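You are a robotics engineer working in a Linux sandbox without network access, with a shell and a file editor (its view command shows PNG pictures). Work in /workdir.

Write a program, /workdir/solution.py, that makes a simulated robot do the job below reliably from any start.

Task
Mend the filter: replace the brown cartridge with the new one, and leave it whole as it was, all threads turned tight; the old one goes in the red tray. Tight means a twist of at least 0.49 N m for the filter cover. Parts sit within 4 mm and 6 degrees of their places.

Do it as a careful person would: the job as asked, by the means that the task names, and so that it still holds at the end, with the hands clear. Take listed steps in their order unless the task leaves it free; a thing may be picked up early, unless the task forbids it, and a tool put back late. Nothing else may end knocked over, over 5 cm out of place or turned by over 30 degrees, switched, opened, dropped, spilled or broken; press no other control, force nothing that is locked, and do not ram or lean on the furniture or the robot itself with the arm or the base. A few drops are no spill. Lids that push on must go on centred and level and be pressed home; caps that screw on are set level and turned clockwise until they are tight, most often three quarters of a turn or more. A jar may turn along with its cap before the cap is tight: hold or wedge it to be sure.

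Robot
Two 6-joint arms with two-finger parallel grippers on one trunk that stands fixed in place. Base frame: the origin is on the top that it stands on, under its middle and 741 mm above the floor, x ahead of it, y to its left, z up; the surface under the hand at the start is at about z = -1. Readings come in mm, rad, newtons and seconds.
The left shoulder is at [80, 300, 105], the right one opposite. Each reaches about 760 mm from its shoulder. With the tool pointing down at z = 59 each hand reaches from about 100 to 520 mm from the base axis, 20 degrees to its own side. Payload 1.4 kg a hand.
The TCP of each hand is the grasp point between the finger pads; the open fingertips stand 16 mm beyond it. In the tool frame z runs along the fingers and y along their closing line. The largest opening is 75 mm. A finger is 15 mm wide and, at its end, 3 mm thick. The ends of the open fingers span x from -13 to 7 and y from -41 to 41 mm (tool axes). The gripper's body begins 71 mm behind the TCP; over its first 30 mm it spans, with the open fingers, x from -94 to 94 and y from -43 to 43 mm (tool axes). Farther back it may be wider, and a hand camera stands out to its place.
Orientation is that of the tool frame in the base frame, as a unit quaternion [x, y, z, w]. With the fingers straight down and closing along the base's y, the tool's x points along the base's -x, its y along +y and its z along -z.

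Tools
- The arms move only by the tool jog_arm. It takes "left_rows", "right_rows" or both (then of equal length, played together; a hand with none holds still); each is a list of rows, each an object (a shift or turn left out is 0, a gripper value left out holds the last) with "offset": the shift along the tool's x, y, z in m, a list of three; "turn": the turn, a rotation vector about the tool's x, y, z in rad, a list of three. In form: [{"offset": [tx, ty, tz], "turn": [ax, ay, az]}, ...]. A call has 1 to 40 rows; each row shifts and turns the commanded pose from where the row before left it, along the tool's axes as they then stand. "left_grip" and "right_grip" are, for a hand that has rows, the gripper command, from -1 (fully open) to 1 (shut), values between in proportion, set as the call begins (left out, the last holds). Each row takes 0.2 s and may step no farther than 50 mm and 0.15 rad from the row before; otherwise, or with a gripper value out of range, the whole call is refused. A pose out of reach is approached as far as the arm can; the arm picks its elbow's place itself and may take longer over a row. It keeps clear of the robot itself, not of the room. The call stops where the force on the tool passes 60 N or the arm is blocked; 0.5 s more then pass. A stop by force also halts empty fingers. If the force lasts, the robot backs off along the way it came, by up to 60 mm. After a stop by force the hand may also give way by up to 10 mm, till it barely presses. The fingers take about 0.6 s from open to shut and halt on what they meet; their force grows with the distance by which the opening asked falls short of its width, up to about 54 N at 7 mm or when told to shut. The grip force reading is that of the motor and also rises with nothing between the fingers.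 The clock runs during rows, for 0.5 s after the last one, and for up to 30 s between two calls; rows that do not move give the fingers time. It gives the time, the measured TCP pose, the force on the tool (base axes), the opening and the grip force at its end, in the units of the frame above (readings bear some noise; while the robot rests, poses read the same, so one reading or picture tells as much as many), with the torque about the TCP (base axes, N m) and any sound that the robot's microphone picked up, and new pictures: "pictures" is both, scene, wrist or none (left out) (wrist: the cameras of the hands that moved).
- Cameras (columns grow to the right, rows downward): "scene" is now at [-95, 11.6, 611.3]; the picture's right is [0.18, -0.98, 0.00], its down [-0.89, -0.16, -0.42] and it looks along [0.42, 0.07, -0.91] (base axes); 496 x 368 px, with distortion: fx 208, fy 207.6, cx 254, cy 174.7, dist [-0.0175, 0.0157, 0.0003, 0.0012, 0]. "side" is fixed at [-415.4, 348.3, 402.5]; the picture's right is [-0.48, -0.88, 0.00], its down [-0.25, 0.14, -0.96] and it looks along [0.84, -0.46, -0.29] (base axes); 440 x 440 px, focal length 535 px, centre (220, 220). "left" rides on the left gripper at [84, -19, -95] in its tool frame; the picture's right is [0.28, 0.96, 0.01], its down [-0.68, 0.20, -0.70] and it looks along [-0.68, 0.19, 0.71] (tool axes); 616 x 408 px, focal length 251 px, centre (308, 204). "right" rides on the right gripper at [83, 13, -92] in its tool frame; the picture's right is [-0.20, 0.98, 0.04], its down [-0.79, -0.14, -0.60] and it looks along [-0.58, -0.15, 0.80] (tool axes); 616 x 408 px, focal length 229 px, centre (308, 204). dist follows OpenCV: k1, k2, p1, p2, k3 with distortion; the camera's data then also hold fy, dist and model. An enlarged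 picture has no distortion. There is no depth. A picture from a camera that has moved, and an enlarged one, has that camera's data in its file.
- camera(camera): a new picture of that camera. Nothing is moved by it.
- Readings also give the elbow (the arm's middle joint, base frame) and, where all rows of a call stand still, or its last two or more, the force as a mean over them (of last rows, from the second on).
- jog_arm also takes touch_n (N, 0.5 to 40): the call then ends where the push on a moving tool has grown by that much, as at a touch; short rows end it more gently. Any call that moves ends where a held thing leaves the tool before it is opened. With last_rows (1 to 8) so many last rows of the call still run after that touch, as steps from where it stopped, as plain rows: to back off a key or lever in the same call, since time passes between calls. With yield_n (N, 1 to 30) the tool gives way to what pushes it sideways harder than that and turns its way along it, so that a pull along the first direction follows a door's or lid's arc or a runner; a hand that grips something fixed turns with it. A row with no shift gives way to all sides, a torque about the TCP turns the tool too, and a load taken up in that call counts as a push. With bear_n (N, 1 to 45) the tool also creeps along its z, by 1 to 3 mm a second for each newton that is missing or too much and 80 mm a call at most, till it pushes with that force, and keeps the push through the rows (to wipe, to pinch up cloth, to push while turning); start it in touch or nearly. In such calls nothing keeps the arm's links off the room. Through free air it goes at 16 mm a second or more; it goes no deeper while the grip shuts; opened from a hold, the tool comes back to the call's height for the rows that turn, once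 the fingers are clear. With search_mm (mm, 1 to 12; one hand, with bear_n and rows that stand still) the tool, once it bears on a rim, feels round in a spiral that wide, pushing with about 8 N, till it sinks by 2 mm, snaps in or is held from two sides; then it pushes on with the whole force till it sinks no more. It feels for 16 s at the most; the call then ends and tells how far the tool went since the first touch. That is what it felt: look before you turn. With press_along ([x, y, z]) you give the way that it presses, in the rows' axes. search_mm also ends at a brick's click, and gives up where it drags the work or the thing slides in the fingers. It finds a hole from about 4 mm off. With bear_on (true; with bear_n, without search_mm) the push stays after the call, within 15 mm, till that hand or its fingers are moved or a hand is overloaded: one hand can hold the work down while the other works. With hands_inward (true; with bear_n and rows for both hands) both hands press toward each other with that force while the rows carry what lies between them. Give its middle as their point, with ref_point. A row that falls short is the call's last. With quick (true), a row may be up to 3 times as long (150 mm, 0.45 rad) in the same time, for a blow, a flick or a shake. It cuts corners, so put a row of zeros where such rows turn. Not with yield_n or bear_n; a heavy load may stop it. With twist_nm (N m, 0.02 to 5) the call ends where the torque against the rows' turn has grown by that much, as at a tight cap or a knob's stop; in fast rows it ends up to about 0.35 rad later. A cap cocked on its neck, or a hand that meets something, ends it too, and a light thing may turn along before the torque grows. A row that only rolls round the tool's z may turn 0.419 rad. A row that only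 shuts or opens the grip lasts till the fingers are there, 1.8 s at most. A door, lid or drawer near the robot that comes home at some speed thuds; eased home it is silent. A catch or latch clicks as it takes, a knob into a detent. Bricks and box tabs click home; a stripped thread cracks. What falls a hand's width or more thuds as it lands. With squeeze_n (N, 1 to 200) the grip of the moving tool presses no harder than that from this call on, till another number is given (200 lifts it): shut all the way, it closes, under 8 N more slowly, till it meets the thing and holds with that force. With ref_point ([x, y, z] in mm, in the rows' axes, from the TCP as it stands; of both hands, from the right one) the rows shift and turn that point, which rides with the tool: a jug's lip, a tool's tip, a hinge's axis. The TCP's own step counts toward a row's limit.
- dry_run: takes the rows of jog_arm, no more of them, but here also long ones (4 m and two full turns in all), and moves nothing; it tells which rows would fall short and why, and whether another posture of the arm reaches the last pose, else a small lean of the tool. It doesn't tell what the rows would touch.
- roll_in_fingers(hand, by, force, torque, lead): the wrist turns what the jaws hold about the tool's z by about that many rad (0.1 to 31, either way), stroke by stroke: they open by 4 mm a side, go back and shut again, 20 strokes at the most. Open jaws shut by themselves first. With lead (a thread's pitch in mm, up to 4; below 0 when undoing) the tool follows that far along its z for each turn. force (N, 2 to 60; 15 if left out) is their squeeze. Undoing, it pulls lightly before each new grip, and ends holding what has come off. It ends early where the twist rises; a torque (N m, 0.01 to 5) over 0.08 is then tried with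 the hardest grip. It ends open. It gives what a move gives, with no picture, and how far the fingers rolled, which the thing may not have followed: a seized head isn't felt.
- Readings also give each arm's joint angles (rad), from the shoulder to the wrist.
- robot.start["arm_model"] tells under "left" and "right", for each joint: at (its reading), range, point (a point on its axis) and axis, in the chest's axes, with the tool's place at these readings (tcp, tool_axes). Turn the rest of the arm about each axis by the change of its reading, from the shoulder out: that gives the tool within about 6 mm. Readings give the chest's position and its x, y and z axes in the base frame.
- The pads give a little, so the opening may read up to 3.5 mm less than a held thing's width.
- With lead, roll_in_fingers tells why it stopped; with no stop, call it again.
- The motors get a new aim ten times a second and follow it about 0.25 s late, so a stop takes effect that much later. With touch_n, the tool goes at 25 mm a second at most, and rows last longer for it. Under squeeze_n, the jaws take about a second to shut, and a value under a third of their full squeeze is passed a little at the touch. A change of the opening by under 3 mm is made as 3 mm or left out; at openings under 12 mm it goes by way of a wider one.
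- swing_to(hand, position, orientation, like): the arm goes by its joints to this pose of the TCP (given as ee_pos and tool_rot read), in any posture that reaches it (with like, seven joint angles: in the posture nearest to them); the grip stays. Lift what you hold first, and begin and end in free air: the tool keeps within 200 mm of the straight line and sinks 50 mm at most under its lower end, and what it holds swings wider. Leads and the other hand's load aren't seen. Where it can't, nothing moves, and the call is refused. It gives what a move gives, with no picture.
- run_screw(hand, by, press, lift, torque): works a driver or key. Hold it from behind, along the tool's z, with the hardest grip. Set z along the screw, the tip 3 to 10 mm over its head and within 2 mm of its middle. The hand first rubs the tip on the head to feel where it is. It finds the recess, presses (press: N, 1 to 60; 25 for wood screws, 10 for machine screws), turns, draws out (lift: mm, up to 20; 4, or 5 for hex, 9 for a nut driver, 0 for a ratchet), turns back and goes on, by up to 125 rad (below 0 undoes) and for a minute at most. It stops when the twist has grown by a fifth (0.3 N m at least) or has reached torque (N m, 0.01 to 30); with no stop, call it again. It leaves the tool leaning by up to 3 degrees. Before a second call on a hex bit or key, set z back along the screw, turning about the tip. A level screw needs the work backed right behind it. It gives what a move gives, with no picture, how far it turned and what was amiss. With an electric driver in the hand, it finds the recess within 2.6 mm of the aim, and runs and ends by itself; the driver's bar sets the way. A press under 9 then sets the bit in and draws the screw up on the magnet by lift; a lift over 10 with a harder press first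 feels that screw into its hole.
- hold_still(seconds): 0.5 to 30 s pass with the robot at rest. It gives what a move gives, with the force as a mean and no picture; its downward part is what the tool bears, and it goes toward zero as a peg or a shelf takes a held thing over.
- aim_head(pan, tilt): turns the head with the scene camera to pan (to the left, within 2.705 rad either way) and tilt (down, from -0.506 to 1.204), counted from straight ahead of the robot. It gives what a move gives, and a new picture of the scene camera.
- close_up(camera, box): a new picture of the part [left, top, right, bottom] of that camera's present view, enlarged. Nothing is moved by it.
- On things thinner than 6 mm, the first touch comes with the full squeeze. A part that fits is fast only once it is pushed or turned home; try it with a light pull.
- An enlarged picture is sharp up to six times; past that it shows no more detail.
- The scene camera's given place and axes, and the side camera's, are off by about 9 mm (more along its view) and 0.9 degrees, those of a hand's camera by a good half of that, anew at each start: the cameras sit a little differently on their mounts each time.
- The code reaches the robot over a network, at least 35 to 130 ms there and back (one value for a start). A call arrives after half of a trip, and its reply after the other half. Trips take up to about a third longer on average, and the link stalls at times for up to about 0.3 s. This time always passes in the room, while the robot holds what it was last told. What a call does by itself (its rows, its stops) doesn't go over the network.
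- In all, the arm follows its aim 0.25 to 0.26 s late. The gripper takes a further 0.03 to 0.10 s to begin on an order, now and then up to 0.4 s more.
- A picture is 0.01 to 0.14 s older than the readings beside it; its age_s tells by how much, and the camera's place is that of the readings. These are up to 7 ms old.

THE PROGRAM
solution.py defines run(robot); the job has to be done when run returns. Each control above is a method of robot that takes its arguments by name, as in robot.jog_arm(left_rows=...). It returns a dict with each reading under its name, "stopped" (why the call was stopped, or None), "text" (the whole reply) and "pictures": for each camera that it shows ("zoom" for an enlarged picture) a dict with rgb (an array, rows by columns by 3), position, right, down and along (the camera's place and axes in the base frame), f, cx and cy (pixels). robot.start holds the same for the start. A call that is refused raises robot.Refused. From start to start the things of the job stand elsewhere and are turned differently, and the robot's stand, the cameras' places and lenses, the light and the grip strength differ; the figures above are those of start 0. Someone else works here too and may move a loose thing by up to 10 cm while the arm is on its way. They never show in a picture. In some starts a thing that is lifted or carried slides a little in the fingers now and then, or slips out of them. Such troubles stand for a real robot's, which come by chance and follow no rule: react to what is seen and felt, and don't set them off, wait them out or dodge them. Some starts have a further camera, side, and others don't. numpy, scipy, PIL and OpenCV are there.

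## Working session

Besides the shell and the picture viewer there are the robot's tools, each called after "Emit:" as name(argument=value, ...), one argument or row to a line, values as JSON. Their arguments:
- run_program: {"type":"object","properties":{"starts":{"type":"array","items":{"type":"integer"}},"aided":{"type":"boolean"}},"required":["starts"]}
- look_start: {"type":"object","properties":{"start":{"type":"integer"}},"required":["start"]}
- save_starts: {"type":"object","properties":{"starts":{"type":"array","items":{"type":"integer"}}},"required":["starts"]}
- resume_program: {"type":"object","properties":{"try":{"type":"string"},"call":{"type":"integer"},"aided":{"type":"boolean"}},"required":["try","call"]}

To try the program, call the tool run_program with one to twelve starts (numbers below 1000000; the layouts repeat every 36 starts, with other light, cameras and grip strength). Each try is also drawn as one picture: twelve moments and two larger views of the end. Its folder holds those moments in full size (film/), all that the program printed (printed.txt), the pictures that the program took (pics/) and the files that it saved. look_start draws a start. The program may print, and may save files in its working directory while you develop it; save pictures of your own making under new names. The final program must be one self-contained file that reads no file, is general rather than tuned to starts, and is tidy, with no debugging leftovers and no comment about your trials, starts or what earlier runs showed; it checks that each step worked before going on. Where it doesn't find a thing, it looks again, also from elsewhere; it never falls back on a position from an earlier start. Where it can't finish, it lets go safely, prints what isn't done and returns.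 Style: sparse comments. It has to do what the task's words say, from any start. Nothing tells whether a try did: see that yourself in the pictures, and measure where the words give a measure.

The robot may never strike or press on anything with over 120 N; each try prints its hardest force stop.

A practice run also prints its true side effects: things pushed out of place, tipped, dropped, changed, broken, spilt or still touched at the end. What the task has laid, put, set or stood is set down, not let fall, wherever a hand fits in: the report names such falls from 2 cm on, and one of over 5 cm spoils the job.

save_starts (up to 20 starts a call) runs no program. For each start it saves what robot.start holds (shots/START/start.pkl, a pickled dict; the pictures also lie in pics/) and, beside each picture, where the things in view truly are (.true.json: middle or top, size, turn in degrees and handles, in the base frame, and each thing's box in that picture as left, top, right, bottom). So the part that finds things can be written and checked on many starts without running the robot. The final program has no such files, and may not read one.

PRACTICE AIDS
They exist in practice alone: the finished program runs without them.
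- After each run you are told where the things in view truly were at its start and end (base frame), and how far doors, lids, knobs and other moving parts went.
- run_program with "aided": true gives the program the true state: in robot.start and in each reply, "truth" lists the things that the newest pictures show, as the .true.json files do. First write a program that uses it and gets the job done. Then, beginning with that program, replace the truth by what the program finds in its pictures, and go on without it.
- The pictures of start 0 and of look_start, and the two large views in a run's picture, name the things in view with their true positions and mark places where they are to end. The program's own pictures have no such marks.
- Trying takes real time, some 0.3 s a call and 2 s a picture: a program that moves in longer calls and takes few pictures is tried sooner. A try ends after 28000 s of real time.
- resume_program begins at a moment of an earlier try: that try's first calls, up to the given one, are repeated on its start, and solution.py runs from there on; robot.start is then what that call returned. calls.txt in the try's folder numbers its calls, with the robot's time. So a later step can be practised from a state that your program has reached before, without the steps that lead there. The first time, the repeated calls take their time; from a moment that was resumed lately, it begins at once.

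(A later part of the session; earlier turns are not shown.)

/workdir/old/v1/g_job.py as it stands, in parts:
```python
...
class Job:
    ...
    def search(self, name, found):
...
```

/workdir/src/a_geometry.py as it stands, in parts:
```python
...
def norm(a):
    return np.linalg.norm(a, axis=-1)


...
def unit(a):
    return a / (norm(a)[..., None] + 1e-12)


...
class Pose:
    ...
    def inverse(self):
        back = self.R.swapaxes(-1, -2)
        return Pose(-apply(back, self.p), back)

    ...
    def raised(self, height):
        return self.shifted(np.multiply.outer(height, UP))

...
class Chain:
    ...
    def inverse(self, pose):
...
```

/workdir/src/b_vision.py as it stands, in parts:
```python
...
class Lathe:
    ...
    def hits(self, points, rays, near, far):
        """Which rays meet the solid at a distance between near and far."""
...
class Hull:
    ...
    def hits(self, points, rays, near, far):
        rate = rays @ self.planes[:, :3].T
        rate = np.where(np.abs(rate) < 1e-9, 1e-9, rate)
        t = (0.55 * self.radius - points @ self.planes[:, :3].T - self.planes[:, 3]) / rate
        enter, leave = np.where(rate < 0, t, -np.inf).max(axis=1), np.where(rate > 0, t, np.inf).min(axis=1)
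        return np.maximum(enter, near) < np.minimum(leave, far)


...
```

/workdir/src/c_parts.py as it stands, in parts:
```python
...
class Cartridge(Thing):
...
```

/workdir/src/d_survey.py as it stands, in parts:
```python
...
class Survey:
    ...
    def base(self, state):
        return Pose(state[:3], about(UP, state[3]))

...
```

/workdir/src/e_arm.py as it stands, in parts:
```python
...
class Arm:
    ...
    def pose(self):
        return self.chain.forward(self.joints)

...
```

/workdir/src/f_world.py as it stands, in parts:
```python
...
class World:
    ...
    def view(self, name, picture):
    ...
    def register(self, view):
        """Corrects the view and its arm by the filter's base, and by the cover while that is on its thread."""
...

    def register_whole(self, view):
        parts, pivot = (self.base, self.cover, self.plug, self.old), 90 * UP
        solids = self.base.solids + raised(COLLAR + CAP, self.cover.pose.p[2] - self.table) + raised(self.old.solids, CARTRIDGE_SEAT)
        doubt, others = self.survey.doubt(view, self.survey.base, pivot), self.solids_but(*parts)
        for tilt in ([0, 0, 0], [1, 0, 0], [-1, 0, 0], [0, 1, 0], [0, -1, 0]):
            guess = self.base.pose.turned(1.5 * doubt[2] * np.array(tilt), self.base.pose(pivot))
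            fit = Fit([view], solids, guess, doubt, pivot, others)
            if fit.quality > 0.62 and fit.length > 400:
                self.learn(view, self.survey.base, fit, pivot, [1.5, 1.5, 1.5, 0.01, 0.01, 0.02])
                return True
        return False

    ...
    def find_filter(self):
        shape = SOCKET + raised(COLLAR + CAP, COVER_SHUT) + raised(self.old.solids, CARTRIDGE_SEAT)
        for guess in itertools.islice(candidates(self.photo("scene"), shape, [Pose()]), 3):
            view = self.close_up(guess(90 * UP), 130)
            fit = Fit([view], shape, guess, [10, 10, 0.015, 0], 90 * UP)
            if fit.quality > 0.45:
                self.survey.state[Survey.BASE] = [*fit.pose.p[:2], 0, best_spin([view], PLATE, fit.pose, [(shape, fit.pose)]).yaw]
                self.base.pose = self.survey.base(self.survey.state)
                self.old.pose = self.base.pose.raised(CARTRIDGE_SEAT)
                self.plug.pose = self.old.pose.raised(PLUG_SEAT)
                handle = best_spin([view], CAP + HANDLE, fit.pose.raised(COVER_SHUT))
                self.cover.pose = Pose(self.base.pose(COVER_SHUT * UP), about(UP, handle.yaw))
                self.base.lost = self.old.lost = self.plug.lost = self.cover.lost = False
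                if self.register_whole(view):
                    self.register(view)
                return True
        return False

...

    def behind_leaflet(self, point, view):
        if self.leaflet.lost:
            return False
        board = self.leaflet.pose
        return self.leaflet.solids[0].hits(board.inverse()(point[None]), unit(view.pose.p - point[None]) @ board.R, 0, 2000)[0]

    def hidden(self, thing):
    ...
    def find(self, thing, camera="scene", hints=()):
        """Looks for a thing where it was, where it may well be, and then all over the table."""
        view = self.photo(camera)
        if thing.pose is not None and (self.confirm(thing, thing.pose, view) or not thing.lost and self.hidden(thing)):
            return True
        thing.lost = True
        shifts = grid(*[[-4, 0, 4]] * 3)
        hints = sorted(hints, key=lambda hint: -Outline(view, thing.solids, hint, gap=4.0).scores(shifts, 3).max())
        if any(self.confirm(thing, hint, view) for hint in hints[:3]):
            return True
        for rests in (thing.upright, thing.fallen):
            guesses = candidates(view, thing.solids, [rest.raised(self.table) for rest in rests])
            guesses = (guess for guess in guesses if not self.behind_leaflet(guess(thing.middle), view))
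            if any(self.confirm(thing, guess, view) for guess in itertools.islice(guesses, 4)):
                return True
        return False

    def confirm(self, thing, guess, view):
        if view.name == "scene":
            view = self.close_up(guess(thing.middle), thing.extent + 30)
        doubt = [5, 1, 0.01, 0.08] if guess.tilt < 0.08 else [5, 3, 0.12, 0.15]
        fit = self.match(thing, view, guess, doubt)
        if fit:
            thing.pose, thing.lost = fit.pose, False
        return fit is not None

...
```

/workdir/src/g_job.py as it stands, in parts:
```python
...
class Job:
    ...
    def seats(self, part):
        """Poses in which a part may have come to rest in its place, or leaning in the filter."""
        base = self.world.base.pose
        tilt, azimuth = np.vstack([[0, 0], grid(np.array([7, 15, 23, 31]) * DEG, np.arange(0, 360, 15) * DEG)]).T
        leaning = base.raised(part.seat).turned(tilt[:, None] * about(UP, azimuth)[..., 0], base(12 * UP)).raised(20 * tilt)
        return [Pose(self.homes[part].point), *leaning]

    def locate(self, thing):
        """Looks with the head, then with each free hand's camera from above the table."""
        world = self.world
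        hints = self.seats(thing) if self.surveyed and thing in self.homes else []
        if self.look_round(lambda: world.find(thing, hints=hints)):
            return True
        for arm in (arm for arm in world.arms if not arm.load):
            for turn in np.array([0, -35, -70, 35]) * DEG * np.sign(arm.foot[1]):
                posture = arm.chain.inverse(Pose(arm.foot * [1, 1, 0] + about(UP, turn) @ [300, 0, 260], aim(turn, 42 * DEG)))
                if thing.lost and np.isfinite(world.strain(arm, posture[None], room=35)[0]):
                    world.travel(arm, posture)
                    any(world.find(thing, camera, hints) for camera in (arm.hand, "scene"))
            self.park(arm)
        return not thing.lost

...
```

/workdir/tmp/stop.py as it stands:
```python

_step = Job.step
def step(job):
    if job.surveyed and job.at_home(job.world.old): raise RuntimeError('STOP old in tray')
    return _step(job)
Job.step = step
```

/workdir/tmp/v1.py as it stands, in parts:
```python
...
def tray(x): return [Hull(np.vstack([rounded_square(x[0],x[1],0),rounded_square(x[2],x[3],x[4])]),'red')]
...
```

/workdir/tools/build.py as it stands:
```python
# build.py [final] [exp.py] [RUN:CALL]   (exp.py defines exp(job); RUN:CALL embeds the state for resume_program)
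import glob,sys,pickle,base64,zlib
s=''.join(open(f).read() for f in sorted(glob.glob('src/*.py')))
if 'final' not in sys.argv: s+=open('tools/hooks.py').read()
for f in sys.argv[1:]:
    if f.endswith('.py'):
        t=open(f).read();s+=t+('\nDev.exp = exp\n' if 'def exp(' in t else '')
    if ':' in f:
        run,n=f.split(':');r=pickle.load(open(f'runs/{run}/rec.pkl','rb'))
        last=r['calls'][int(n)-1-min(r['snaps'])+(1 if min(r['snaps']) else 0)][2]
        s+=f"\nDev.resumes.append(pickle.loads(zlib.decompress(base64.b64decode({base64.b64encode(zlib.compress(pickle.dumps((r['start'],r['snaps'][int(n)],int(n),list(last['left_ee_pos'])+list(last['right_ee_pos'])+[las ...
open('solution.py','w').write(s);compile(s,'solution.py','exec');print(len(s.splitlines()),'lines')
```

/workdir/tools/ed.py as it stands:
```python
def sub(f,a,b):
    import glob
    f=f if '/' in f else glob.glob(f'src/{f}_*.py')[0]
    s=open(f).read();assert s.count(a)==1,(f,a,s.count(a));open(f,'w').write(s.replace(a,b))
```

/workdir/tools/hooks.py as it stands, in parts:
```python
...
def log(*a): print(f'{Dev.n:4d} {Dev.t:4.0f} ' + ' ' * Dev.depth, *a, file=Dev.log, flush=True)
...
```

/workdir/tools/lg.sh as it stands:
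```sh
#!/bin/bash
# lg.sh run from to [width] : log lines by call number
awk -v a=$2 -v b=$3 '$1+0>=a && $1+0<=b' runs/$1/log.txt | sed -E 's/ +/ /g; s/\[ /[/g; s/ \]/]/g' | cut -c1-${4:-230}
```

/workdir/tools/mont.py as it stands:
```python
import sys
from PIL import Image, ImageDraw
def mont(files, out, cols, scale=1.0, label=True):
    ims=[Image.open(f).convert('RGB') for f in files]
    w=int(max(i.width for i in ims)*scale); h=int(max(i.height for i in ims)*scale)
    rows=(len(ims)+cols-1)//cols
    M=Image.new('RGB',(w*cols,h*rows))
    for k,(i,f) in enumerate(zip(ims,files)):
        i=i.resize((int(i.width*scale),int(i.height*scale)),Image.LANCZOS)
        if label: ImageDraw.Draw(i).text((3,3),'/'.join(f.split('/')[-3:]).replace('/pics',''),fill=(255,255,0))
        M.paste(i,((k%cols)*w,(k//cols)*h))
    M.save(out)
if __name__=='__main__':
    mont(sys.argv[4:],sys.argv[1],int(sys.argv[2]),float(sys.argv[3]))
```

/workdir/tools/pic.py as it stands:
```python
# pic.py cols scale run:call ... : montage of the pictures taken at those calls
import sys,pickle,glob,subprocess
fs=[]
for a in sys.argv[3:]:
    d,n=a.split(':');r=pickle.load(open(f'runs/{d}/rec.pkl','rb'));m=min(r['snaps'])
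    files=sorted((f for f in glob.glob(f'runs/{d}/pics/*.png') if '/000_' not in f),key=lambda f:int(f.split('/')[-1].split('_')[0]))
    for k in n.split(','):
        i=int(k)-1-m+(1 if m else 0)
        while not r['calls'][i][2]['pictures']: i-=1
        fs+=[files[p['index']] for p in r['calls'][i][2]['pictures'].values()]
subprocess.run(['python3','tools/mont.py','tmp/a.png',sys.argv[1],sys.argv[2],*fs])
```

View /workdir/tmp/a.png

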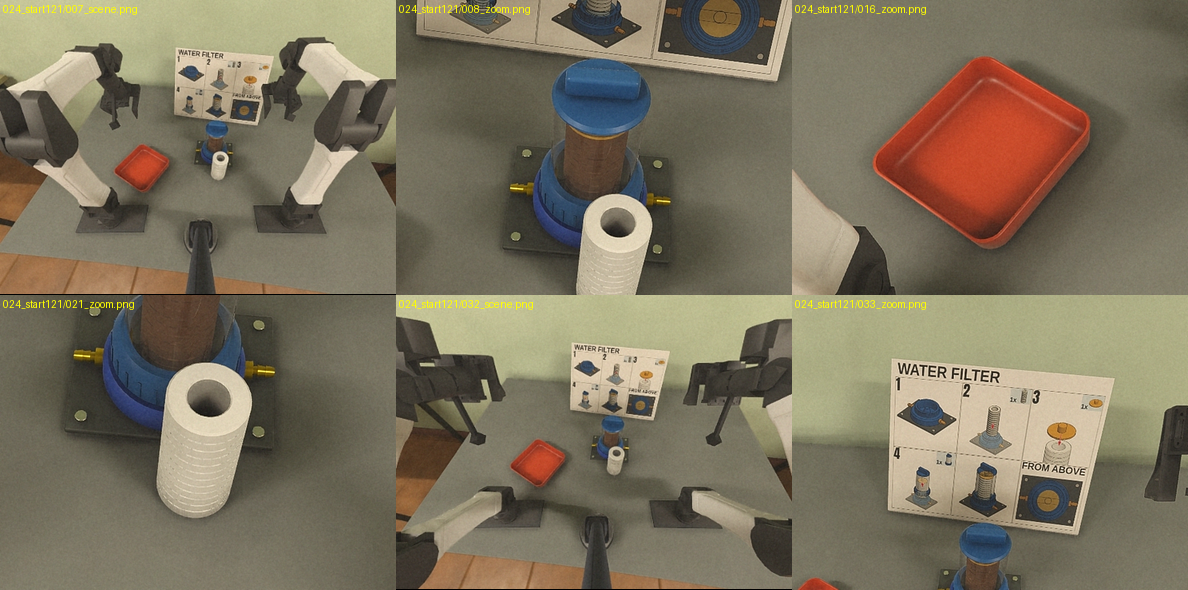

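```bash
cd /workdir && python3 - <<'EOF'
exec(open('tools/ed.py').read())
sub('f','''    def register_whole(self, view):''','''    def register_whole(self, view, least=0.62):''')
sub('f','''if fit.quality > 0.62 and fit.length > 400:''','''if fit.quality > least and fit.length > 400:''')
sub('f','''                if self.register_whole(view):
                    self.register(view)''','''                if self.register_whole(view) or self.register_whole(view, 0.45):
                    self.register(view)''')
sub('f','''        doubt = [5, 1, 0.01, 0.08] if guess.tilt < 0.08 else [5, 3, 0.12, 0.15]
''','''        height = self.survey.doubt(view, lambda state: guess.raised(state[2] - self.table), thing.middle)[1]
        doubt = [5, max(height - 3, 1), 0.01, 0.08] if guess.tilt < 0.08 else [5, height, 0.12, 0.15]
''')
sub('f','''    def behind_leaflet(self, point, view):
        if self.leaflet.lost:
            return False
        board = self.leaflet.pose
        return self.leaflet.solids[0].hits(board.inverse()(point[None]), unit(view.pose.p - point[None]) @ board.R, 0, 2000)[0]
''','''    def plausible(self, thing, guess, view):
        """Nothing stands inside the filter, and what is printed on the leaflet does not count."""
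        point, board = guess(thing.middle[None]), self.leaflet.pose
        if np.all(thing.planes @ np.r_[guess.inverse()(self.base.centre), 1] < 0):
            return False
        return self.leaflet.lost or not self.leaflet.solids[0].hits(board.inverse()(point), unit(view.pose.p - point) @ board.R, 0, 2000)[0]
''')
sub('f','''if not self.behind_leaflet(guess(thing.middle), view))''','''if self.plausible(thing, guess, view))''')
sub('g','''        for arm in (arm for arm in world.arms if not arm.load):''','''        for arm in (arm for arm in world.arms if not arm.load and thing is not world.leaflet):''')
EOF
python3 - <<'EOF'
import re,glob,collections,numpy as np
Q=collections.defaultdict(list)
for f in glob.glob('/workdir/runs/0[12]*/log.txt'):
    if int(f.split('/')[-2][:3])<17 or 'start121' in f: continue
    for l in open(f):
        m=re.search(r'match> (.*) (scene|left|right) (ok|NO) q([\d.]+) L(\d+) .* at\[(.*?)\] .*T\[(.*?)\]',l)
        if m:
            e=np.linalg.norm(np.array(m[6].split(),float)-np.array(m[7].split(),float))
            Q[(m[1],'scene' if m[2]=='scene' else 'wrist',bool(e<25))].append(float(m[4]))
for k in sorted(Q): print(k,len(Q[k]),np.percentile(Q[k],[0,2,10,50,90,98,100]).round(2))
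EOF
tools/lg.sh 024_start112 336 362 170 | grep -v "match> filter"; tools/lg.sh 024_start112 415 440 170 | grep -v "match> filter"; tail -3 runs/024_start111/log.txt | cut -c1-250
```

```text
('cover', 'scene', False) 544 [0.01 0.07 0.11 0.18 0.33 0.67 0.9 ]
('cover', 'scene', True) 424 [0.22 0.23 0.25 0.86 0.91 0.93 0.96]
('cover', 'wrist', False) 191 [0.04 0.06 0.12 0.24 0.72 0.96 0.97]
('cover', 'wrist', True) 1130 [0.07 0.48 0.8  0.91 0.97 0.99 1.  ]
('guide plug', 'scene', False) 173 [0.01 0.06 0.09 0.13 0.24 0.45 0.51]
('guide plug', 'scene', True) 122 [0.84 0.85 0.87 0.91 0.95 0.96 0.96]
('guide plug', 'wrist', False) 61 [0.03 0.07 0.13 0.34 0.59 0.84 0.98]
('guide plug', 'wrist', True) 254 [0.49 0.84 0.87 0.93 0.99 1.   1.  ]
('leaflet', 'scene', False) 1 [1. 1. 1. 1. 1. 1. 1.]
('leaflet', 'scene', True) 335 [0.88 0.92 0.96 1.   1.   1.   1.  ]
('new cartridge', 'scene', False) 18 [0.02 0.03 0.05 0.19 0.28 0.45 0.47]
('new cartridge', 'scene', True) 204 [0.76 0.8  0.84 0.97 1.   1.   1.  ]
('new cartridge', 'wrist', False) 1 [0.94 0.94 0.94 0.94 0.94 0.94 0.94]
('new cartridge', 'wrist', True) 167 [0.52 0.68 0.76 0.89 0.97 1.   1.  ]
('old cartridge', 'scene', False) 94 [0.   0.01 0.01 0.1  0.33 0.45 0.55]
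('old cartridge', 'scene', True) 196 [0.05 0.09 0.52 0.88 0.99 1.   1.  ]
('old cartridge', 'wrist', False) 44 [0.01 0.01 0.1  0.57 0.8  0.9  0.91]
('old cartridge', 'wrist', True) 198 [0.72 0.8  0.87 0.94 0.99 1.   1.  ]
('red tray', 'scene', True) 381 [0.66 0.77 0.88 0.95 1.   1.   1.  ]
('red tray', 'wrist', True) 58 [0.57 0.83 0.93 1.   1.   1.   1.  ]
 336 546 fingers> r 0 -> 54.1 force 42.1 at[309.4 -195.2 108.8] 
 337 547 follow> r[309 -196 124] az15 ln44 e[-0.4 -0.5 -2.4]0.5 F[1 -1 -4] Tz0.1 w54 B[313 -194 82] T[311 -193 74] y48 t1 
 338 549 follow> r[309 -195 144] az15 ln45 e[-0.5 0.5 -0.3]0.1 F[2 -0 -5] Tz0.07 w54 B[313 -193 102] T[311 -192 94] y48 t0 
 338 549 put right
 339 552 follow> r[348 -53 169] az44 ln45 e[0.7 -0.8 1.4]0.4 F[0 -1 1] Tz-0.14 w54 B[351 -49 126] T[349 -49 119] y77 t0 
 339 552 line_up right
 340 552 match> new cartridge right ok q0.78 L158 d[0.5 -0.3 0.9][0.4 -0.2 0.0] at[351.3 -49.4 127.1] y30 t0.3 T[349 -49 119] y77 t0 
 341 554 follow> r[346 -51 155] az45 ln45 e[-0.1 0.0 0.2]0.2 F[0 -1 2] Tz-0.11 w54 B[350 -48 113] T[347 -48 105] y78 t0 
 341 554 descend right
 342 555 follow> r[346 -51 143] az45 ln45 e[-0.2 -0.1 0.5]0.3 F[0 -2 1] Tz-0.05 w54 B[350 -48 101] T[348 -49 93] y78 t1 
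 343 556 follow> r[346 -51 132] az45 ln45 e[-0.2 0.0 1.2]0.2 F[1 -0 2] Tz0.03 w54 B[350 -48 90] T[348 -48 82] y78 t0 
 343 556 descend> True 
 343 556 touch_down right
 344 558 follow> r[347 -50 127] az45 ln46 e[0.9 1.4 10.5]1.0 F[-1 -2 11] Tz0.16 w54 B[352 -46 86] T[349 -47 79] y78 t0 
 344 558 touch_down> False 
 345 560 follow> r[346 -51 144] az45 ln45 e[-0.8 0.4 -2.0]0.2 F[-1 -0 -4] Tz0.01 w54 B[349 -48 102] T[346 -49 94] y78 t2 
 346 562 follow> r[347 -52 164] az45 ln45 e[0.2 -0.2 -0.6]0.1 F[-2 2 -4] Tz-0.04 w54 B[350 -48 122] T[346 -49 113] y78 t2 
 346 562 line_up right
 347 562 match> new cartridge right ok q0.85 L156 d[-0.8 -0.9 1.2][-0.8 0.6 0.0] at[349.4 -49.3 123.5] y30 t1.1 T[346 -49 113] y78 t2 
 348 564 follow> r[346 -51 152] az45 ln46 e[-1.3 -0.0 -0.8]0.3 F[3 4 2] Tz-0.06 w54 B[349 -48 112] T[346 -48 102] y78 t1 
 349 564 follow> r[347 -51 153] az45 ln46 e[-0.3 0.1 -0.4]0.2 F[-1 0 -4] Tz0.03 w54 B[350 -48 112] T[347 -47 102] y78 t0 
 349 564 descend right
 350 566 follow> r[347 -51 143] az45 ln46 e[-0.0 0.3 2.1]0.3 F[0 0 3] Tz0.07 w54 B[350 -48 103] T[348 -47 93] y78 t0 
 351 567 follow> r[347 -51 130] az45 ln46 e[-0.1 0.1 0.7]0.2 F[-0 0 2] Tz0.05 w54 B[350 -48 90] T[347 -47 80] y78 t0 
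 351 567 descend> True 
 351 567 touch_down right
 352 569 follow> r[348 -50 128] az45 ln47 e[0.9 0.6 11.9]1.0 F[-1 -2 10] Tz0.14 w54 B[352 -47 87] T[349 -47 78] y78 t0 
 352 569 touch_down> False 
 353 571 follow> r[347 -51 146] az45 ln46 e[0.3 -0.2 0.6]0.2 F[-3 -2 -4] Tz-0.03 w54 B[350 -48 106] T[347 -49 96] y78 t1 
 354 572 follow> r[347 -52 162] az45 ln46 e[0.1 -0.5 -0.7]0.2 F[0 -0 -5] Tz0.01 w54 B[350 -49 122] T[347 -49 112] y78 t1 
 354 572 line_up right
 355 572 match> new cartridge right ok q0.91 L164 d[-0.4 -0.3 1.0][-0.6 0.7 -0.0] at[349.9 -49.1 123.2] y30 t0.9 T[347 -49 112] y78 t1 
 356 574 follow> r[347 -51 152] az45 ln47 e[0.4 -0.0 -0.2]0.2 F[4 3 2] Tz-0.02 w54 B[351 -48 113] T[348 -49 102] y78 t1 
 356 574 descend right
 357 576 follow> r[346 -51 139] az45 ln47 e[-0.9 0.2 -0.8]0.2 F[1 0 1] Tz-0.01 w54 B[349 -48 100] T[347 -48 89] y78 t0 
 358 577 follow> r[346 -51 129] az45 ln47 e[-0.7 0.4 1.1]0.3 F[0 -1 3] Tz-0.08 w54 B[349 -48 90] T[347 -47 79] y78 t0 
 358 577 descend> True 
 358 577 touch_down right
 359 578 follow> r[347 -50 127] az45 ln48 e[0.4 0.9 12.5]1.1 F[-3 -3 12] Tz0.02 w54 B[351 -47 88] T[348 -47 78] y78 t0 
 359 578 touch_down> False 
 360 580 follow> r[347 -51 146] az45 ln47 e[0.2 0.3 1.3]0.3 F[-4 -3 -4] Tz0.0 w54 B[350 -48 107] T[347 -49 96] y78 t1 
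 361 582 follow> r[347 -51 161] az45 ln47 e[0.3 0.0 -1.1]0.3 F[-0 -0 -5] Tz0.04 w54 B[350 -48 122] T[347 -49 111] y78 t2 
 361 582 TROUBLE the new cartridge does not go down into its place
 361 582 withdraw left
 362 583 withdraw right
 415 636 match> new cartridge right ok q0.85 L144 d[-1.2 -0.6 0.0][-0.1 1.4 -0.0] at[328.6 -241.4 89.7] y-15 t1.2 T[327 -239 78] y33 t1 
 416 638 follow> r[325 -240 115] az0 ln53 e[-0.3 -0.5 -0.1]0.1 F[3 -0 2] Tz0.08 w54 B[330 -240 77] T[328 -238 65] y33 t0 
 416 638 descend right
 417 639 follow> r[326 -240 108] az0 ln53 e[-0.0 -0.1 0.7]0.3 F[-2 -2 3] Tz0.1 w54 B[330 -240 70] T[329 -238 59] y33 t0 
 417 639 descend> True 
 417 639 touch_down right
 418 641 follow> r[333 -238 108] az1 ln56 e[7.5 2.2 14.7]3.1 F[-2 -1 7] Tz0.05 w54 B[340 -237 70] T[339 -235 60] y33 t3 
 418 641 touch_down> True 
 421 644 fingers> r 64 -> 64.2 force 0.0 at[333.9 -238.4 109.1] 
 422 645 follow> r[335 -238 113] az1 ln56 e[0.7 0.7 1.0]0.4 F[2 -0 -4] Tz0.01 w64 
 423 646 fingers> r 75 -> 74.9 force 0.0 at[334.4 -238.5 113.5] 
 424 648 follow> r[298 -238 165] az0 ln56 e[0.6 0.8 1.3]0.5 F[2 -2 -3] Tz0.08 w75 
 425 648 match> new cartridge right NO q0.52 L148 d[1.7 3.2 3.6][-0.3 -0.3 -0.0] at[331.7 -236.8 60.4] y-15 t0.5 T[342 -234 58] y33 t0 
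 425 648 TROUBLE the new cartridge is not where it was
 425 648 withdraw left
 426 650 withdraw right
 428 654 follow> r[300 -300 302] az-0 ln55 e[-0.3 -0.1 1.6]0.4 F[0 2 -5] Tz-0.11 w75 
 428 654 review 
 430 654 match> leaflet scene ok q0.96 L1402 d[0.0 0.0 -0.0][-0.0 0.0 -0.1] at[545.8 -108.8 127.2] y-3 t0.2 T[544 -109 128] y-93 t0 
 432 654 match> red tray scene ok q0.85 L566 d[0.0 -0.0 -0.0][-0.0 -0.0 -0.0] at[199.7 157.1 11.7] y65 t0.9 T[200 157 13] y-115 t0 
 434 654 match> cover scene ok q0.88 L958 d[0.1 0.0 -0.1][-0.0 -0.0 -0.0] at[373.0 296.3 75.3] y-0 t0.2 T[371 295 77] y180 t0 
 436 654 match> old cartridge scene ok q0.90 L430 d[0.0 0.0 -0.3][0.1 -0.2 0.1] at[199.9 153.3 63.1] y29 t1.1 T[200 153 62] y-90 t0 
 438 654 match> new cartridge scene ok q0.83 L438 d[13.0 5.8 0.2][0.1 0.1 0.0] at[343.0 -234.2 57.1] y-15 t0.2 T[342 -234 58] y33 t0 
 440 654 match> guide plug scene ok q0.94 L254 d[0.0 -0.0 -0.1][-0.0 0.0 0.0] at[173.5 -36.2 8.0] y105 t0.2 T[172 -36 9] y-75 t0 
 577  989   match> red tray scene ok q0.94 L566 d[0.4 0.0 -0.1][0.0 -0.0 -0.1] at[289.6 151.9 5.3] y23 t0.3 T[287 156 10] y-66 t0 
 579  989   match> old cartridge scene ok q0.97 L464 d[0.3 0.0 -0.0][0.0 0.0 0.0] at[289.7 157.3 57.3] y90 t1.0 T[289 162 59] y-91 t0 
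 580  989  END | cover T[334 399 74] y-164 t0 | guide plug T[285 -55 141] y-33 t0 | old cartridge T[289 162 59] y-91 t0 | new cartridge T[284 -56 75] y4 t180 | red tray T[287 156 10] y-66 t0 | leaflet T[498 -104 125] y-103 t0
```

```bash
cd /workdir && tools/lg.sh 024_start111 440 580 170 | grep -v "match> filter\|follow>\|fingers>" | tail -42; cat runs/024_start111/printed.txt; python3 tools/pic.py 2 1 024_start111:580
```

```text
 449 705 match> red tray scene ok q0.94 L564 d[0.1 -0.1 -0.2][-0.0 -0.1 0.0] at[289.3 152.5 5.7] y23 t0.3 T[287 156 10] y-66 t0 
 451 705 match> old cartridge scene ok q0.99 L474 d[-0.2 0.0 -0.1][0.0 0.0 0.0] at[289.4 157.9 57.6] y90 t0.9 T[289 162 59] y-91 t0 
 452 705 screw_down 
 452 705 grasp right cover
 455 712 match> cover right ok q0.96 L392 d[-0.3 -1.4 -3.6][0.2 0.0 -0.6] at[281.6 -62.1 108.3] y-81 t0.2 T[334 399 74] y-164 t0 
 459 726 turn> -105 -> -105.2 T[334 399 74] y-164 t0 
 464 736 grasp left cover
 466 741 match> cover left ok q0.94 L398 d[1.3 3.2 5.8][-0.2 -0.0 0.9] at[282.9 -57.7 114.7] y175 t0.2 T[334 399 74] y-164 t0 
 470 754 turn> -90 -> -90.8 T[334 399 74] y-164 t0 
 475 763 grasp right cover
 477 767 match> cover right ok q0.85 L352 d[1.4 0.5 -3.1][0.2 -0.3 -1.2] at[283.3 -60.8 107.9] y83 t0.4 T[334 399 74] y-164 t0 
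 481 782 turn> -90 -> -89.6 T[334 399 74] y-164 t0 
 486 792 grasp left cover
 488 797 match> cover left ok q0.92 L372 d[0.3 0.4 1.9][-0.0 -0.1 0.9] at[282.2 -60.8 109.8] y-6 t0.1 T[334 399 74] y-164 t0 
 492 810 turn> -89 -> -89.2 T[334 399 74] y-164 t0 
 497 820 grasp right cover
 499 824 match> cover right ok q0.84 L348 d[0.2 0.7 -1.1][0.3 -0.1 -0.8] at[282.1 -60.6 106.9] y-96 t0.3 T[334 399 74] y-164 t0 
 503 838 turn> -91 -> -90.7 T[334 399 74] y-164 t0 
 508 848 grasp left cover
 510 854 match> cover left ok q0.92 L380 d[0.0 0.1 0.9][0.0 0.0 1.1] at[281.9 -61.1 107.0] y175 t0.1 T[334 399 74] y-164 t0 
 514 865 turn> -89 -> -89.9 T[334 399 74] y-164 t0 
 519 875 grasp right cover
 521 878 match> cover right ok q0.97 L398 d[0.7 0.2 -0.5][0.2 -0.1 0.2] at[282.5 -61.1 105.2] y85 t0.3 T[334 399 74] y-164 t0 
 525 891 turn> -90 -> -90.0 T[334 399 74] y-164 t0 
 530 900 grasp left cover
 532 905 match> cover left ok q0.94 L382 d[-0.3 0.1 0.6][0.0 0.0 0.3] at[281.5 -61.1 104.8] y-5 t0.1 T[334 399 74] y-164 t0 
 536 919 turn> -91 -> -90.9 T[334 399 74] y-164 t0 
 541 929 grasp right cover
 543 932 match> cover right ok q0.92 L382 d[-0.2 0.2 -0.5][0.2 -0.0 0.9] at[281.7 -61.1 103.1] y-95 t0.2 T[334 399 74] y-164 t0 
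 547 944 turn> -90 -> -89.9 T[334 399 74] y-164 t0 
 552 954 grasp left cover
 554 959 match> cover left ok q0.96 L394 d[-0.3 0.1 0.5][0.1 0.1 0.4] at[281.5 -61.2 102.7] y176 t0.1 T[334 399 74] y-164 t0 
 558 968 TEXT ['stopped in row 14 (left hand): the torque grew by the amount asked; the commanded pose is now the measured one']
 558 968 turn> -91 -> -34.6 T[334 399 74] y-164 t0 
 558 968 snug left
 567 980 snug> True 
 572 985 match> cover left ok q0.94 L388 d[-0.3 -0.6 -1.2][-0.1 0.1 3.4] at[281.6 -61.9 100.9] y136 t0.2 T[334 399 74] y-164 t0 
 572 985 review 
 575 989 match> leaflet scene ok q1.00 L1352 d[0.0 -0.3 0.1][0.0 -0.0 -0.0] at[493.5 -114.0 123.0] y-14 t0.2 T[498 -104 125] y-103 t0 
 577 989 match> red tray scene ok q0.94 L566 d[0.4 0.0 -0.1][0.0 -0.0 -0.1] at[289.6 151.9 5.3] y23 t0.3 T[287 156 10] y-66 t0 
 579 989 match> old cartridge scene ok q0.97 L464 d[0.3 0.0 -0.0][0.0 0.0 0.0] at[289.7 157.3 57.3] y90 t1.0 T[289 162 59] y-91 t0 
 580 989 END | cover T[334 399 74] y-164 t0 | guide plug T[285 -55 141] y-33 t0 | old cartridge T[289 162 59] y-91 t0 | new cartridge T[284 -56 75] y4 t180 | red tray T[2
Mishap: INJECTED drop of the new cartridge.
The filter is mended.
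```

View /workdir/tmp/a.png

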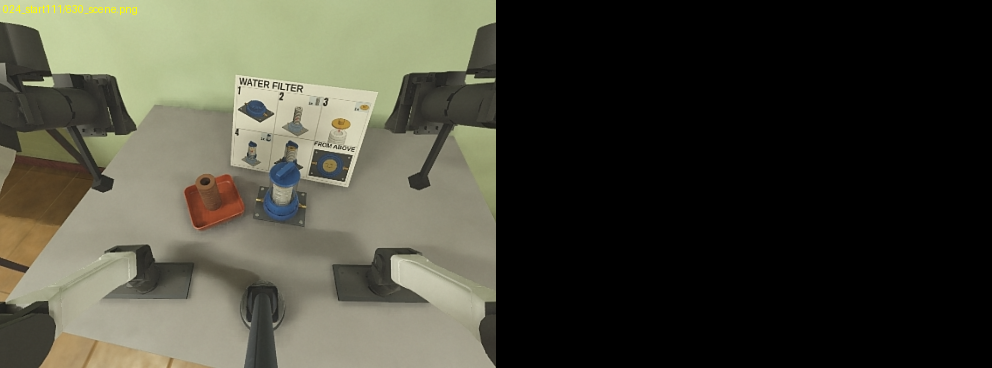

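```bash
cd /workdir
python3 tools/build.py
```

```text
1899 lines
```

Emit:
run_program(
  starts=[121,144,145,146,147,148,149,150,151,152,153,154],
  aided=true,
)

```text
start 121: the program ran to its end; ended at 10 s after 7 calls; force stops 0; side effects: none; picture: runs/030_start121/film.png
truly, at the start (base frame, mm): cartridge middle [226.0, -68.0, 57.0], turned -49.0 degrees; yellow guide plug middle [322.0, -57.0, 143.0], turned -96.0 degrees; filter cover middle [322.0, -57.0, 106.0], turned -96.0 degrees; brown cartridge middle [322.0, -57.0, 77.0], turned -96.0 degrees; scrap top [244.0, 232.0, -1.0], turned -122.0 degrees; red tray middle [244.0, 232.0, 12.0], turned -122.0 degrees; leaflet middle [614.0, -85.0, 127.0], turned -100.0 degrees
truly, at the end (base frame, mm): cartridge middle [226.0, -68.0, 57.0], turned -49.0 degrees; yellow guide plug middle [322.0, -57.0, 143.0], turned -96.0 degrees; filter cover middle [322.0, -57.0, 106.0], turned -96.0 degrees; brown cartridge middle [322.0, -57.0, 77.0], turned -96.0 degrees; scrap top [244.0, 232.0, -1.0], turned -122.0 degrees; red tray middle [244.0, 232.0, 12.0], turned -122.0 degrees; leaflet middle [614.0, -85.0, 127.0], turned -100.0 degrees
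CRASH TypeError: <lambda>() takes 3 positional arguments but 4 were given

start 144: the program ran to its end; ended at 901 s after 551 calls; force stops 0; side effects: none; picture: runs/030_start144/film.png
truly, at the start (base frame, mm): cartridge middle [465.0, -268.0, 61.0], turned -83.0 degrees; yellow guide plug middle [306.0, -27.0, 147.0], turned -58.0 degrees; filter cover middle [306.0, -27.0, 110.0], turned -58.0 degrees; brown cartridge middle [306.0, -27.0, 81.0], turned -58.0 degrees; scrap top [215.0, 205.0, 3.0], turned -73.0 degrees; red tray middle [215.0, 205.0, 16.0], turned -73.0 degrees; leaflet middle [542.0, -39.0, 132.0], turned -64.0 degrees
truly, at the end (base frame, mm): cartridge middle [306.0, -27.0, 81.0], turned -37.0 degrees; yellow guide plug middle [307.0, -27.0, 147.0], turned -74.0 degrees; filter cover middle [306.0, -27.0, 110.0], turned -45.0 degrees; brown cartridge middle [217.0, 205.0, 65.0], turned 2.0 degrees; scrap top [215.0, 205.0, 3.0], turned -73.0 degrees; red tray middle [215.0, 205.0, 16.0], turned -73.0 degrees; leaflet middle [542.0, -39.0, 132.0], turned -64.0 degrees
The filter is mended.

start 145: the program ran to its end; ended at 1030 s after 604 calls; force stops 0; side effects: none; picture: runs/030_start145/film.png
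truly, at the start (base frame, mm): cartridge middle [175.0, -46.0, 60.0], turned -39.0 degrees; yellow guide plug middle [334.0, 109.0, 146.0], turned -88.0 degrees; filter cover middle [334.0, 109.0, 109.0], turned -88.0 degrees; brown cartridge middle [334.0, 109.0, 80.0], turned -88.0 degrees; scrap top [252.0, 315.0, 1.0], turned -109.0 degrees; red tray middle [252.0, 315.0, 15.0], turned -109.0 degrees; leaflet middle [628.0, 240.0, 130.0], turned -90.0 degrees
truly, at the end (base frame, mm): cartridge middle [334.0, 110.0, 80.0], turned -43.0 degrees; yellow guide plug middle [335.0, 112.0, 146.0], turned -74.0 degrees; filter cover middle [334.0, 109.0, 109.0], turned -29.0 degrees; brown cartridge middle [254.0, 313.0, 64.0], turned 9.0 degrees; scrap top [252.0, 315.0, 1.0], turned -109.0 degrees; red tray middle [252.0, 315.0, 15.0], turned -109.0 degrees; leaflet middle [628.0, 240.0, 130.0], turned -90.0 degrees
Mishap: the left arm fell short: stopped in row 2 (left hand): the held thing left the tool; the commanded pose is now the measured one.
The filter is mended.

start 146: the program ran to its end; ended at 907 s after 563 calls; force stops 0; side effects: none; picture: runs/030_start146/film.png
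truly, at the start (base frame, mm): cartridge middle [376.0, -240.0, 56.0], turned 37.0 degrees; yellow guide plug middle [353.0, 6.0, 142.0], turned -86.0 degrees; filter cover middle [353.0, 6.0, 105.0], turned -86.0 degrees; brown cartridge middle [353.0, 6.0, 76.0], turned -86.0 degrees; scrap top [397.0, 287.0, -3.0], turned -113.0 degrees; red tray middle [397.0, 287.0, 11.0], turned -113.0 degrees; leaflet middle [582.0, -39.0, 126.0], turned -90.0 degrees
truly, at the end (base frame, mm): cartridge middle [354.0, 7.0, 76.0], turned 67.0 degrees; yellow guide plug middle [353.0, 6.0, 142.0], turned -108.0 degrees; filter cover middle [353.0, 6.0, 105.0], turned -30.0 degrees; brown cartridge middle [402.0, 288.0, 60.0], turned -34.0 degrees; scrap top [400.0, 287.0, -3.0], turned -113.0 degrees; red tray middle [400.0, 287.0, 11.0], turned -113.0 degrees; leaflet middle [582.0, -39.0, 126.0], turned -90.0 degrees
The filter is mended.

start 147: the program ran to its end; ended at 932 s after 544 calls; force stops 0; side effects: none; picture: runs/030_start147/film.png
truly, at the start (base frame, mm): cartridge middle [253.0, -282.0, 55.0], turned -140.0 degrees; yellow guide plug middle [285.0, -56.0, 141.0], turned -99.0 degrees; filter cover middle [285.0, -56.0, 104.0], turned -99.0 degrees; brown cartridge middle [285.0, -56.0, 75.0], turned -99.0 degrees; scrap top [287.0, 156.0, -3.0], turned -66.0 degrees; red tray middle [287.0, 156.0, 10.0], turned -66.0 degrees; leaflet middle [498.0, -104.0, 125.0], turned -103.0 degrees
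truly, at the end (base frame, mm): cartridge middle [285.0, -56.0, 75.0], turned -65.0 degrees; yellow guide plug middle [286.0, -56.0, 142.0], turned -91.0 degrees; filter cover middle [285.0, -56.0, 104.0], turned -45.0 degrees; brown cartridge middle [285.0, 162.0, 59.0], turned -91.0 degrees; scrap top [287.0, 156.0, -3.0], turned -66.0 degrees; red tray middle [287.0, 156.0, 10.0], turned -66.0 degrees; leaflet middle [498.0, -104.0, 125.0], turned -103.0 degrees
The filter is mended.

start 148: the program ran to its end; ended at 936 s after 565 calls; force stops 0; side effects: none; picture: runs/030_start148/film.png
truly, at the start (base frame, mm): cartridge middle [312.0, -192.0, 58.0], turned 48.0 degrees; yellow guide plug middle [348.0, -48.0, 144.0], turned -98.0 degrees; filter cover middle [348.0, -48.0, 107.0], turned -98.0 degrees; brown cartridge middle [348.0, -48.0, 78.0], turned -98.0 degrees; scrap top [199.0, 157.0, 0.0], turned -115.0 degrees; leaflet middle [547.0, -109.0, 128.0], turned -92.0 degrees; red tray middle [199.0, 157.0, 13.0], turned -115.0 degrees
truly, at the end (base frame, mm): cartridge middle [349.0, -49.0, 78.0], turned 82.0 degrees; yellow guide plug middle [349.0, -49.0, 144.0], turned -91.0 degrees; filter cover middle [348.0, -48.0, 107.0], turned -31.0 degrees; brown cartridge middle [203.0, 166.0, 62.0], turned -59.0 degrees; scrap top [199.0, 157.0, 0.0], turned -115.0 degrees; red tray middle [199.0, 157.0, 13.0], turned -115.0 degrees; leaflet middle [547.0, -109.0, 128.0], turned -92.0 degrees
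The filter is mended.

start 149: the program ran to its end; ended at 910 s after 556 calls; force stops 0; side effects: none; picture: runs/030_start149/film.png
truly, at the start (base frame, mm): cartridge middle [233.0, -190.0, 58.0], turned -19.0 degrees; yellow guide plug middle [284.0, -46.0, 144.0], turned -93.0 degrees; filter cover middle [284.0, -46.0, 107.0], turned -93.0 degrees; brown cartridge middle [284.0, -46.0, 78.0], turned -93.0 degrees; scrap top [258.0, 225.0, -1.0], turned -85.0 degrees; red tray middle [258.0, 225.0, 13.0], turned -85.0 degrees; leaflet middle [509.0, -119.0, 128.0], turned -79.0 degrees
truly, at the end (base frame, mm): cartridge middle [285.0, -46.0, 78.0], turned -4.0 degrees; yellow guide plug middle [283.0, -46.0, 144.0], turned -92.0 degrees; filter cover middle [284.0, -46.0, 107.0], turned -65.0 degrees; brown cartridge middle [259.0, 217.0, 62.0], turned -21.0 degrees; red tray middle [258.0, 225.0, 13.0], turned -85.0 degrees; leaflet middle [509.0, -119.0, 128.0], turned -79.0 degrees
The filter is mended.

start 150: the program ran to its end; ended at 908 s after 556 calls; force stops 0; side effects: none; picture: runs/030_start150/film.png
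truly, at the start (base frame, mm): cartridge middle [360.0, -263.0, 56.0], turned 161.0 degrees; yellow guide plug middle [311.0, -122.0, 142.0], turned -101.0 degrees; filter cover middle [311.0, -122.0, 105.0], turned -101.0 degrees; brown cartridge middle [311.0, -122.0, 76.0], turned -101.0 degrees; scrap top [341.0, 101.0, -3.0], turned -130.0 degrees; leaflet middle [589.0, -201.0, 126.0], turned -105.0 degrees; red tray middle [341.0, 101.0, 11.0], turned -130.0 degrees
truly, at the end (base frame, mm): cartridge middle [313.0, -122.0, 76.0], turned 177.0 degrees; yellow guide plug middle [312.0, -122.0, 142.0], turned -108.0 degrees; filter cover middle [311.0, -122.0, 105.0], turned -64.0 degrees; brown cartridge middle [345.0, 105.0, 60.0], turned -64.0 degrees; scrap top [341.0, 101.0, -3.0], turned -130.0 degrees; red tray middle [341.0, 101.0, 11.0], turned -130.0 degrees; leaflet middle [589.0, -201.0, 126.0], turned -105.0 degrees
The filter is mended.

start 151: the program ran to its end; ended at 941 s after 586 calls; force stops 0; side effects: none; picture: runs/030_start151/film.png
truly, at the start (base frame, mm): cartridge middle [162.0, -99.0, 59.0], turned -9.0 degrees; yellow guide plug middle [346.0, -65.0, 145.0], turned -96.0 degrees; filter cover middle [346.0, -65.0, 107.0], turned -96.0 degrees; brown cartridge middle [346.0, -65.0, 79.0], turned -96.0 degrees; scrap top [231.0, 166.0, 0.0], turned -101.0 degrees; red tray middle [231.0, 166.0, 14.0], turned -101.0 degrees; leaflet middle [605.0, -31.0, 129.0], turned -91.0 degrees
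truly, at the end (base frame, mm): cartridge middle [347.0, -66.0, 79.0], turned 21.0 degrees; yellow guide plug middle [347.0, -66.0, 145.0], turned -89.0 degrees; filter cover middle [346.0, -65.0, 107.0], turned -44.0 degrees; brown cartridge middle [231.0, 162.0, 63.0], turned -74.0 degrees; scrap top [231.0, 166.0, 0.0], turned -101.0 degrees; red tray middle [231.0, 166.0, 14.0], turned -101.0 degrees; leaflet middle [605.0, -31.0, 129.0], turned -91.0 degrees
Mishap: the cover slipped out of the left hand.
The filter is mended.

start 152: the program ran to its end; ended at 970 s after 602 calls; force stops 0; side effects: none; picture: runs/030_start152/film.png
truly, at the start (base frame, mm): cartridge middle [140.0, -164.0, 53.0], turned -89.0 degrees; yellow guide plug middle [338.0, 7.0, 139.0], turned -90.0 degrees; filter cover middle [338.0, 7.0, 102.0], turned -90.0 degrees; brown cartridge middle [338.0, 7.0, 73.0], turned -90.0 degrees; scrap top [355.0, 210.0, -6.0], turned -91.0 degrees; red tray middle [355.0, 210.0, 8.0], turned -91.0 degrees; leaflet middle [606.0, -70.0, 123.0], turned -105.0 degrees
truly, at the end (base frame, mm): cartridge middle [339.0, 8.0, 73.0], turned -44.0 degrees; yellow guide plug middle [338.0, 8.0, 139.0], turned -90.0 degrees; filter cover middle [338.0, 7.0, 102.0], turned -31.0 degrees; brown cartridge middle [360.0, 209.0, 57.0], turned -59.0 degrees; scrap top [355.0, 210.0, -6.0], turned -91.0 degrees; red tray middle [355.0, 210.0, 8.0], turned -91.0 degrees; leaflet middle [606.0, -70.0, 123.0], turned -105.0 degrees
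The filter is mended.

start 153: the program ran to its end; ended at 978 s after 606 calls; force stops 0; side effects: none; picture: runs/030_start153/film.png
truly, at the start (base frame, mm): cartridge middle [380.0, -217.0, 59.0], turned -157.0 degrees; yellow guide plug middle [369.0, -95.0, 145.0], turned -86.0 degrees; filter cover middle [369.0, -95.0, 107.0], turned -86.0 degrees; brown cartridge middle [369.0, -95.0, 79.0], turned -86.0 degrees; scrap top [289.0, 185.0, 0.0], turned -71.0 degrees; red tray middle [289.0, 185.0, 14.0], turned -71.0 degrees; leaflet middle [550.0, -60.0, 129.0], turned -85.0 degrees
truly, at the end (base frame, mm): cartridge middle [370.0, -95.0, 79.0], turned -141.0 degrees; yellow guide plug middle [369.0, -95.0, 145.0], turned -95.0 degrees; filter cover middle [369.0, -95.0, 107.0], turned -156.0 degrees; brown cartridge middle [299.0, 179.0, 63.0], turned -54.0 degrees; scrap top [290.0, 185.0, 0.0], turned -71.0 degrees; red tray middle [290.0, 185.0, 14.0], turned -71.0 degrees; leaflet middle [550.0, -60.0, 129.0], turned -85.0 degrees
Mishap: the cover slipped out of the left hand.
The filter is mended.

start 154: the program ran to its end; ended at 903 s after 554 calls; force stops 0; side effects: none; picture: runs/030_start154/film.png
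truly, at the start (base frame, mm): cartridge middle [234.0, -201.0, 55.0], turned 98.0 degrees; yellow guide plug middle [339.0, -43.0, 141.0], turned -99.0 degrees; filter cover middle [339.0, -43.0, 104.0], turned -99.0 degrees; brown cartridge middle [339.0, -43.0, 75.0], turned -99.0 degrees; scrap top [345.0, 238.0, -3.0], turned -97.0 degrees; red tray middle [345.0, 238.0, 10.0], turned -97.0 degrees; leaflet middle [590.0, -169.0, 125.0], turned -116.0 degrees
truly, at the end (base frame, mm): cartridge middle [340.0, -43.0, 75.0], turned 83.0 degrees; yellow guide plug middle [340.0, -43.0, 141.0], turned -92.0 degrees; filter cover middle [339.0, -43.0, 104.0], turned -31.0 degrees; brown cartridge middle [351.0, 236.0, 59.0], turned -47.0 degrees; scrap top [345.0, 238.0, -3.0], turned -97.0 degrees; red tray middle [345.0, 238.0, 10.0], turned -97.0 degrees; leaflet middle [590.0, -169.0, 125.0], turned -116.0 degrees
The filter is mended.
```

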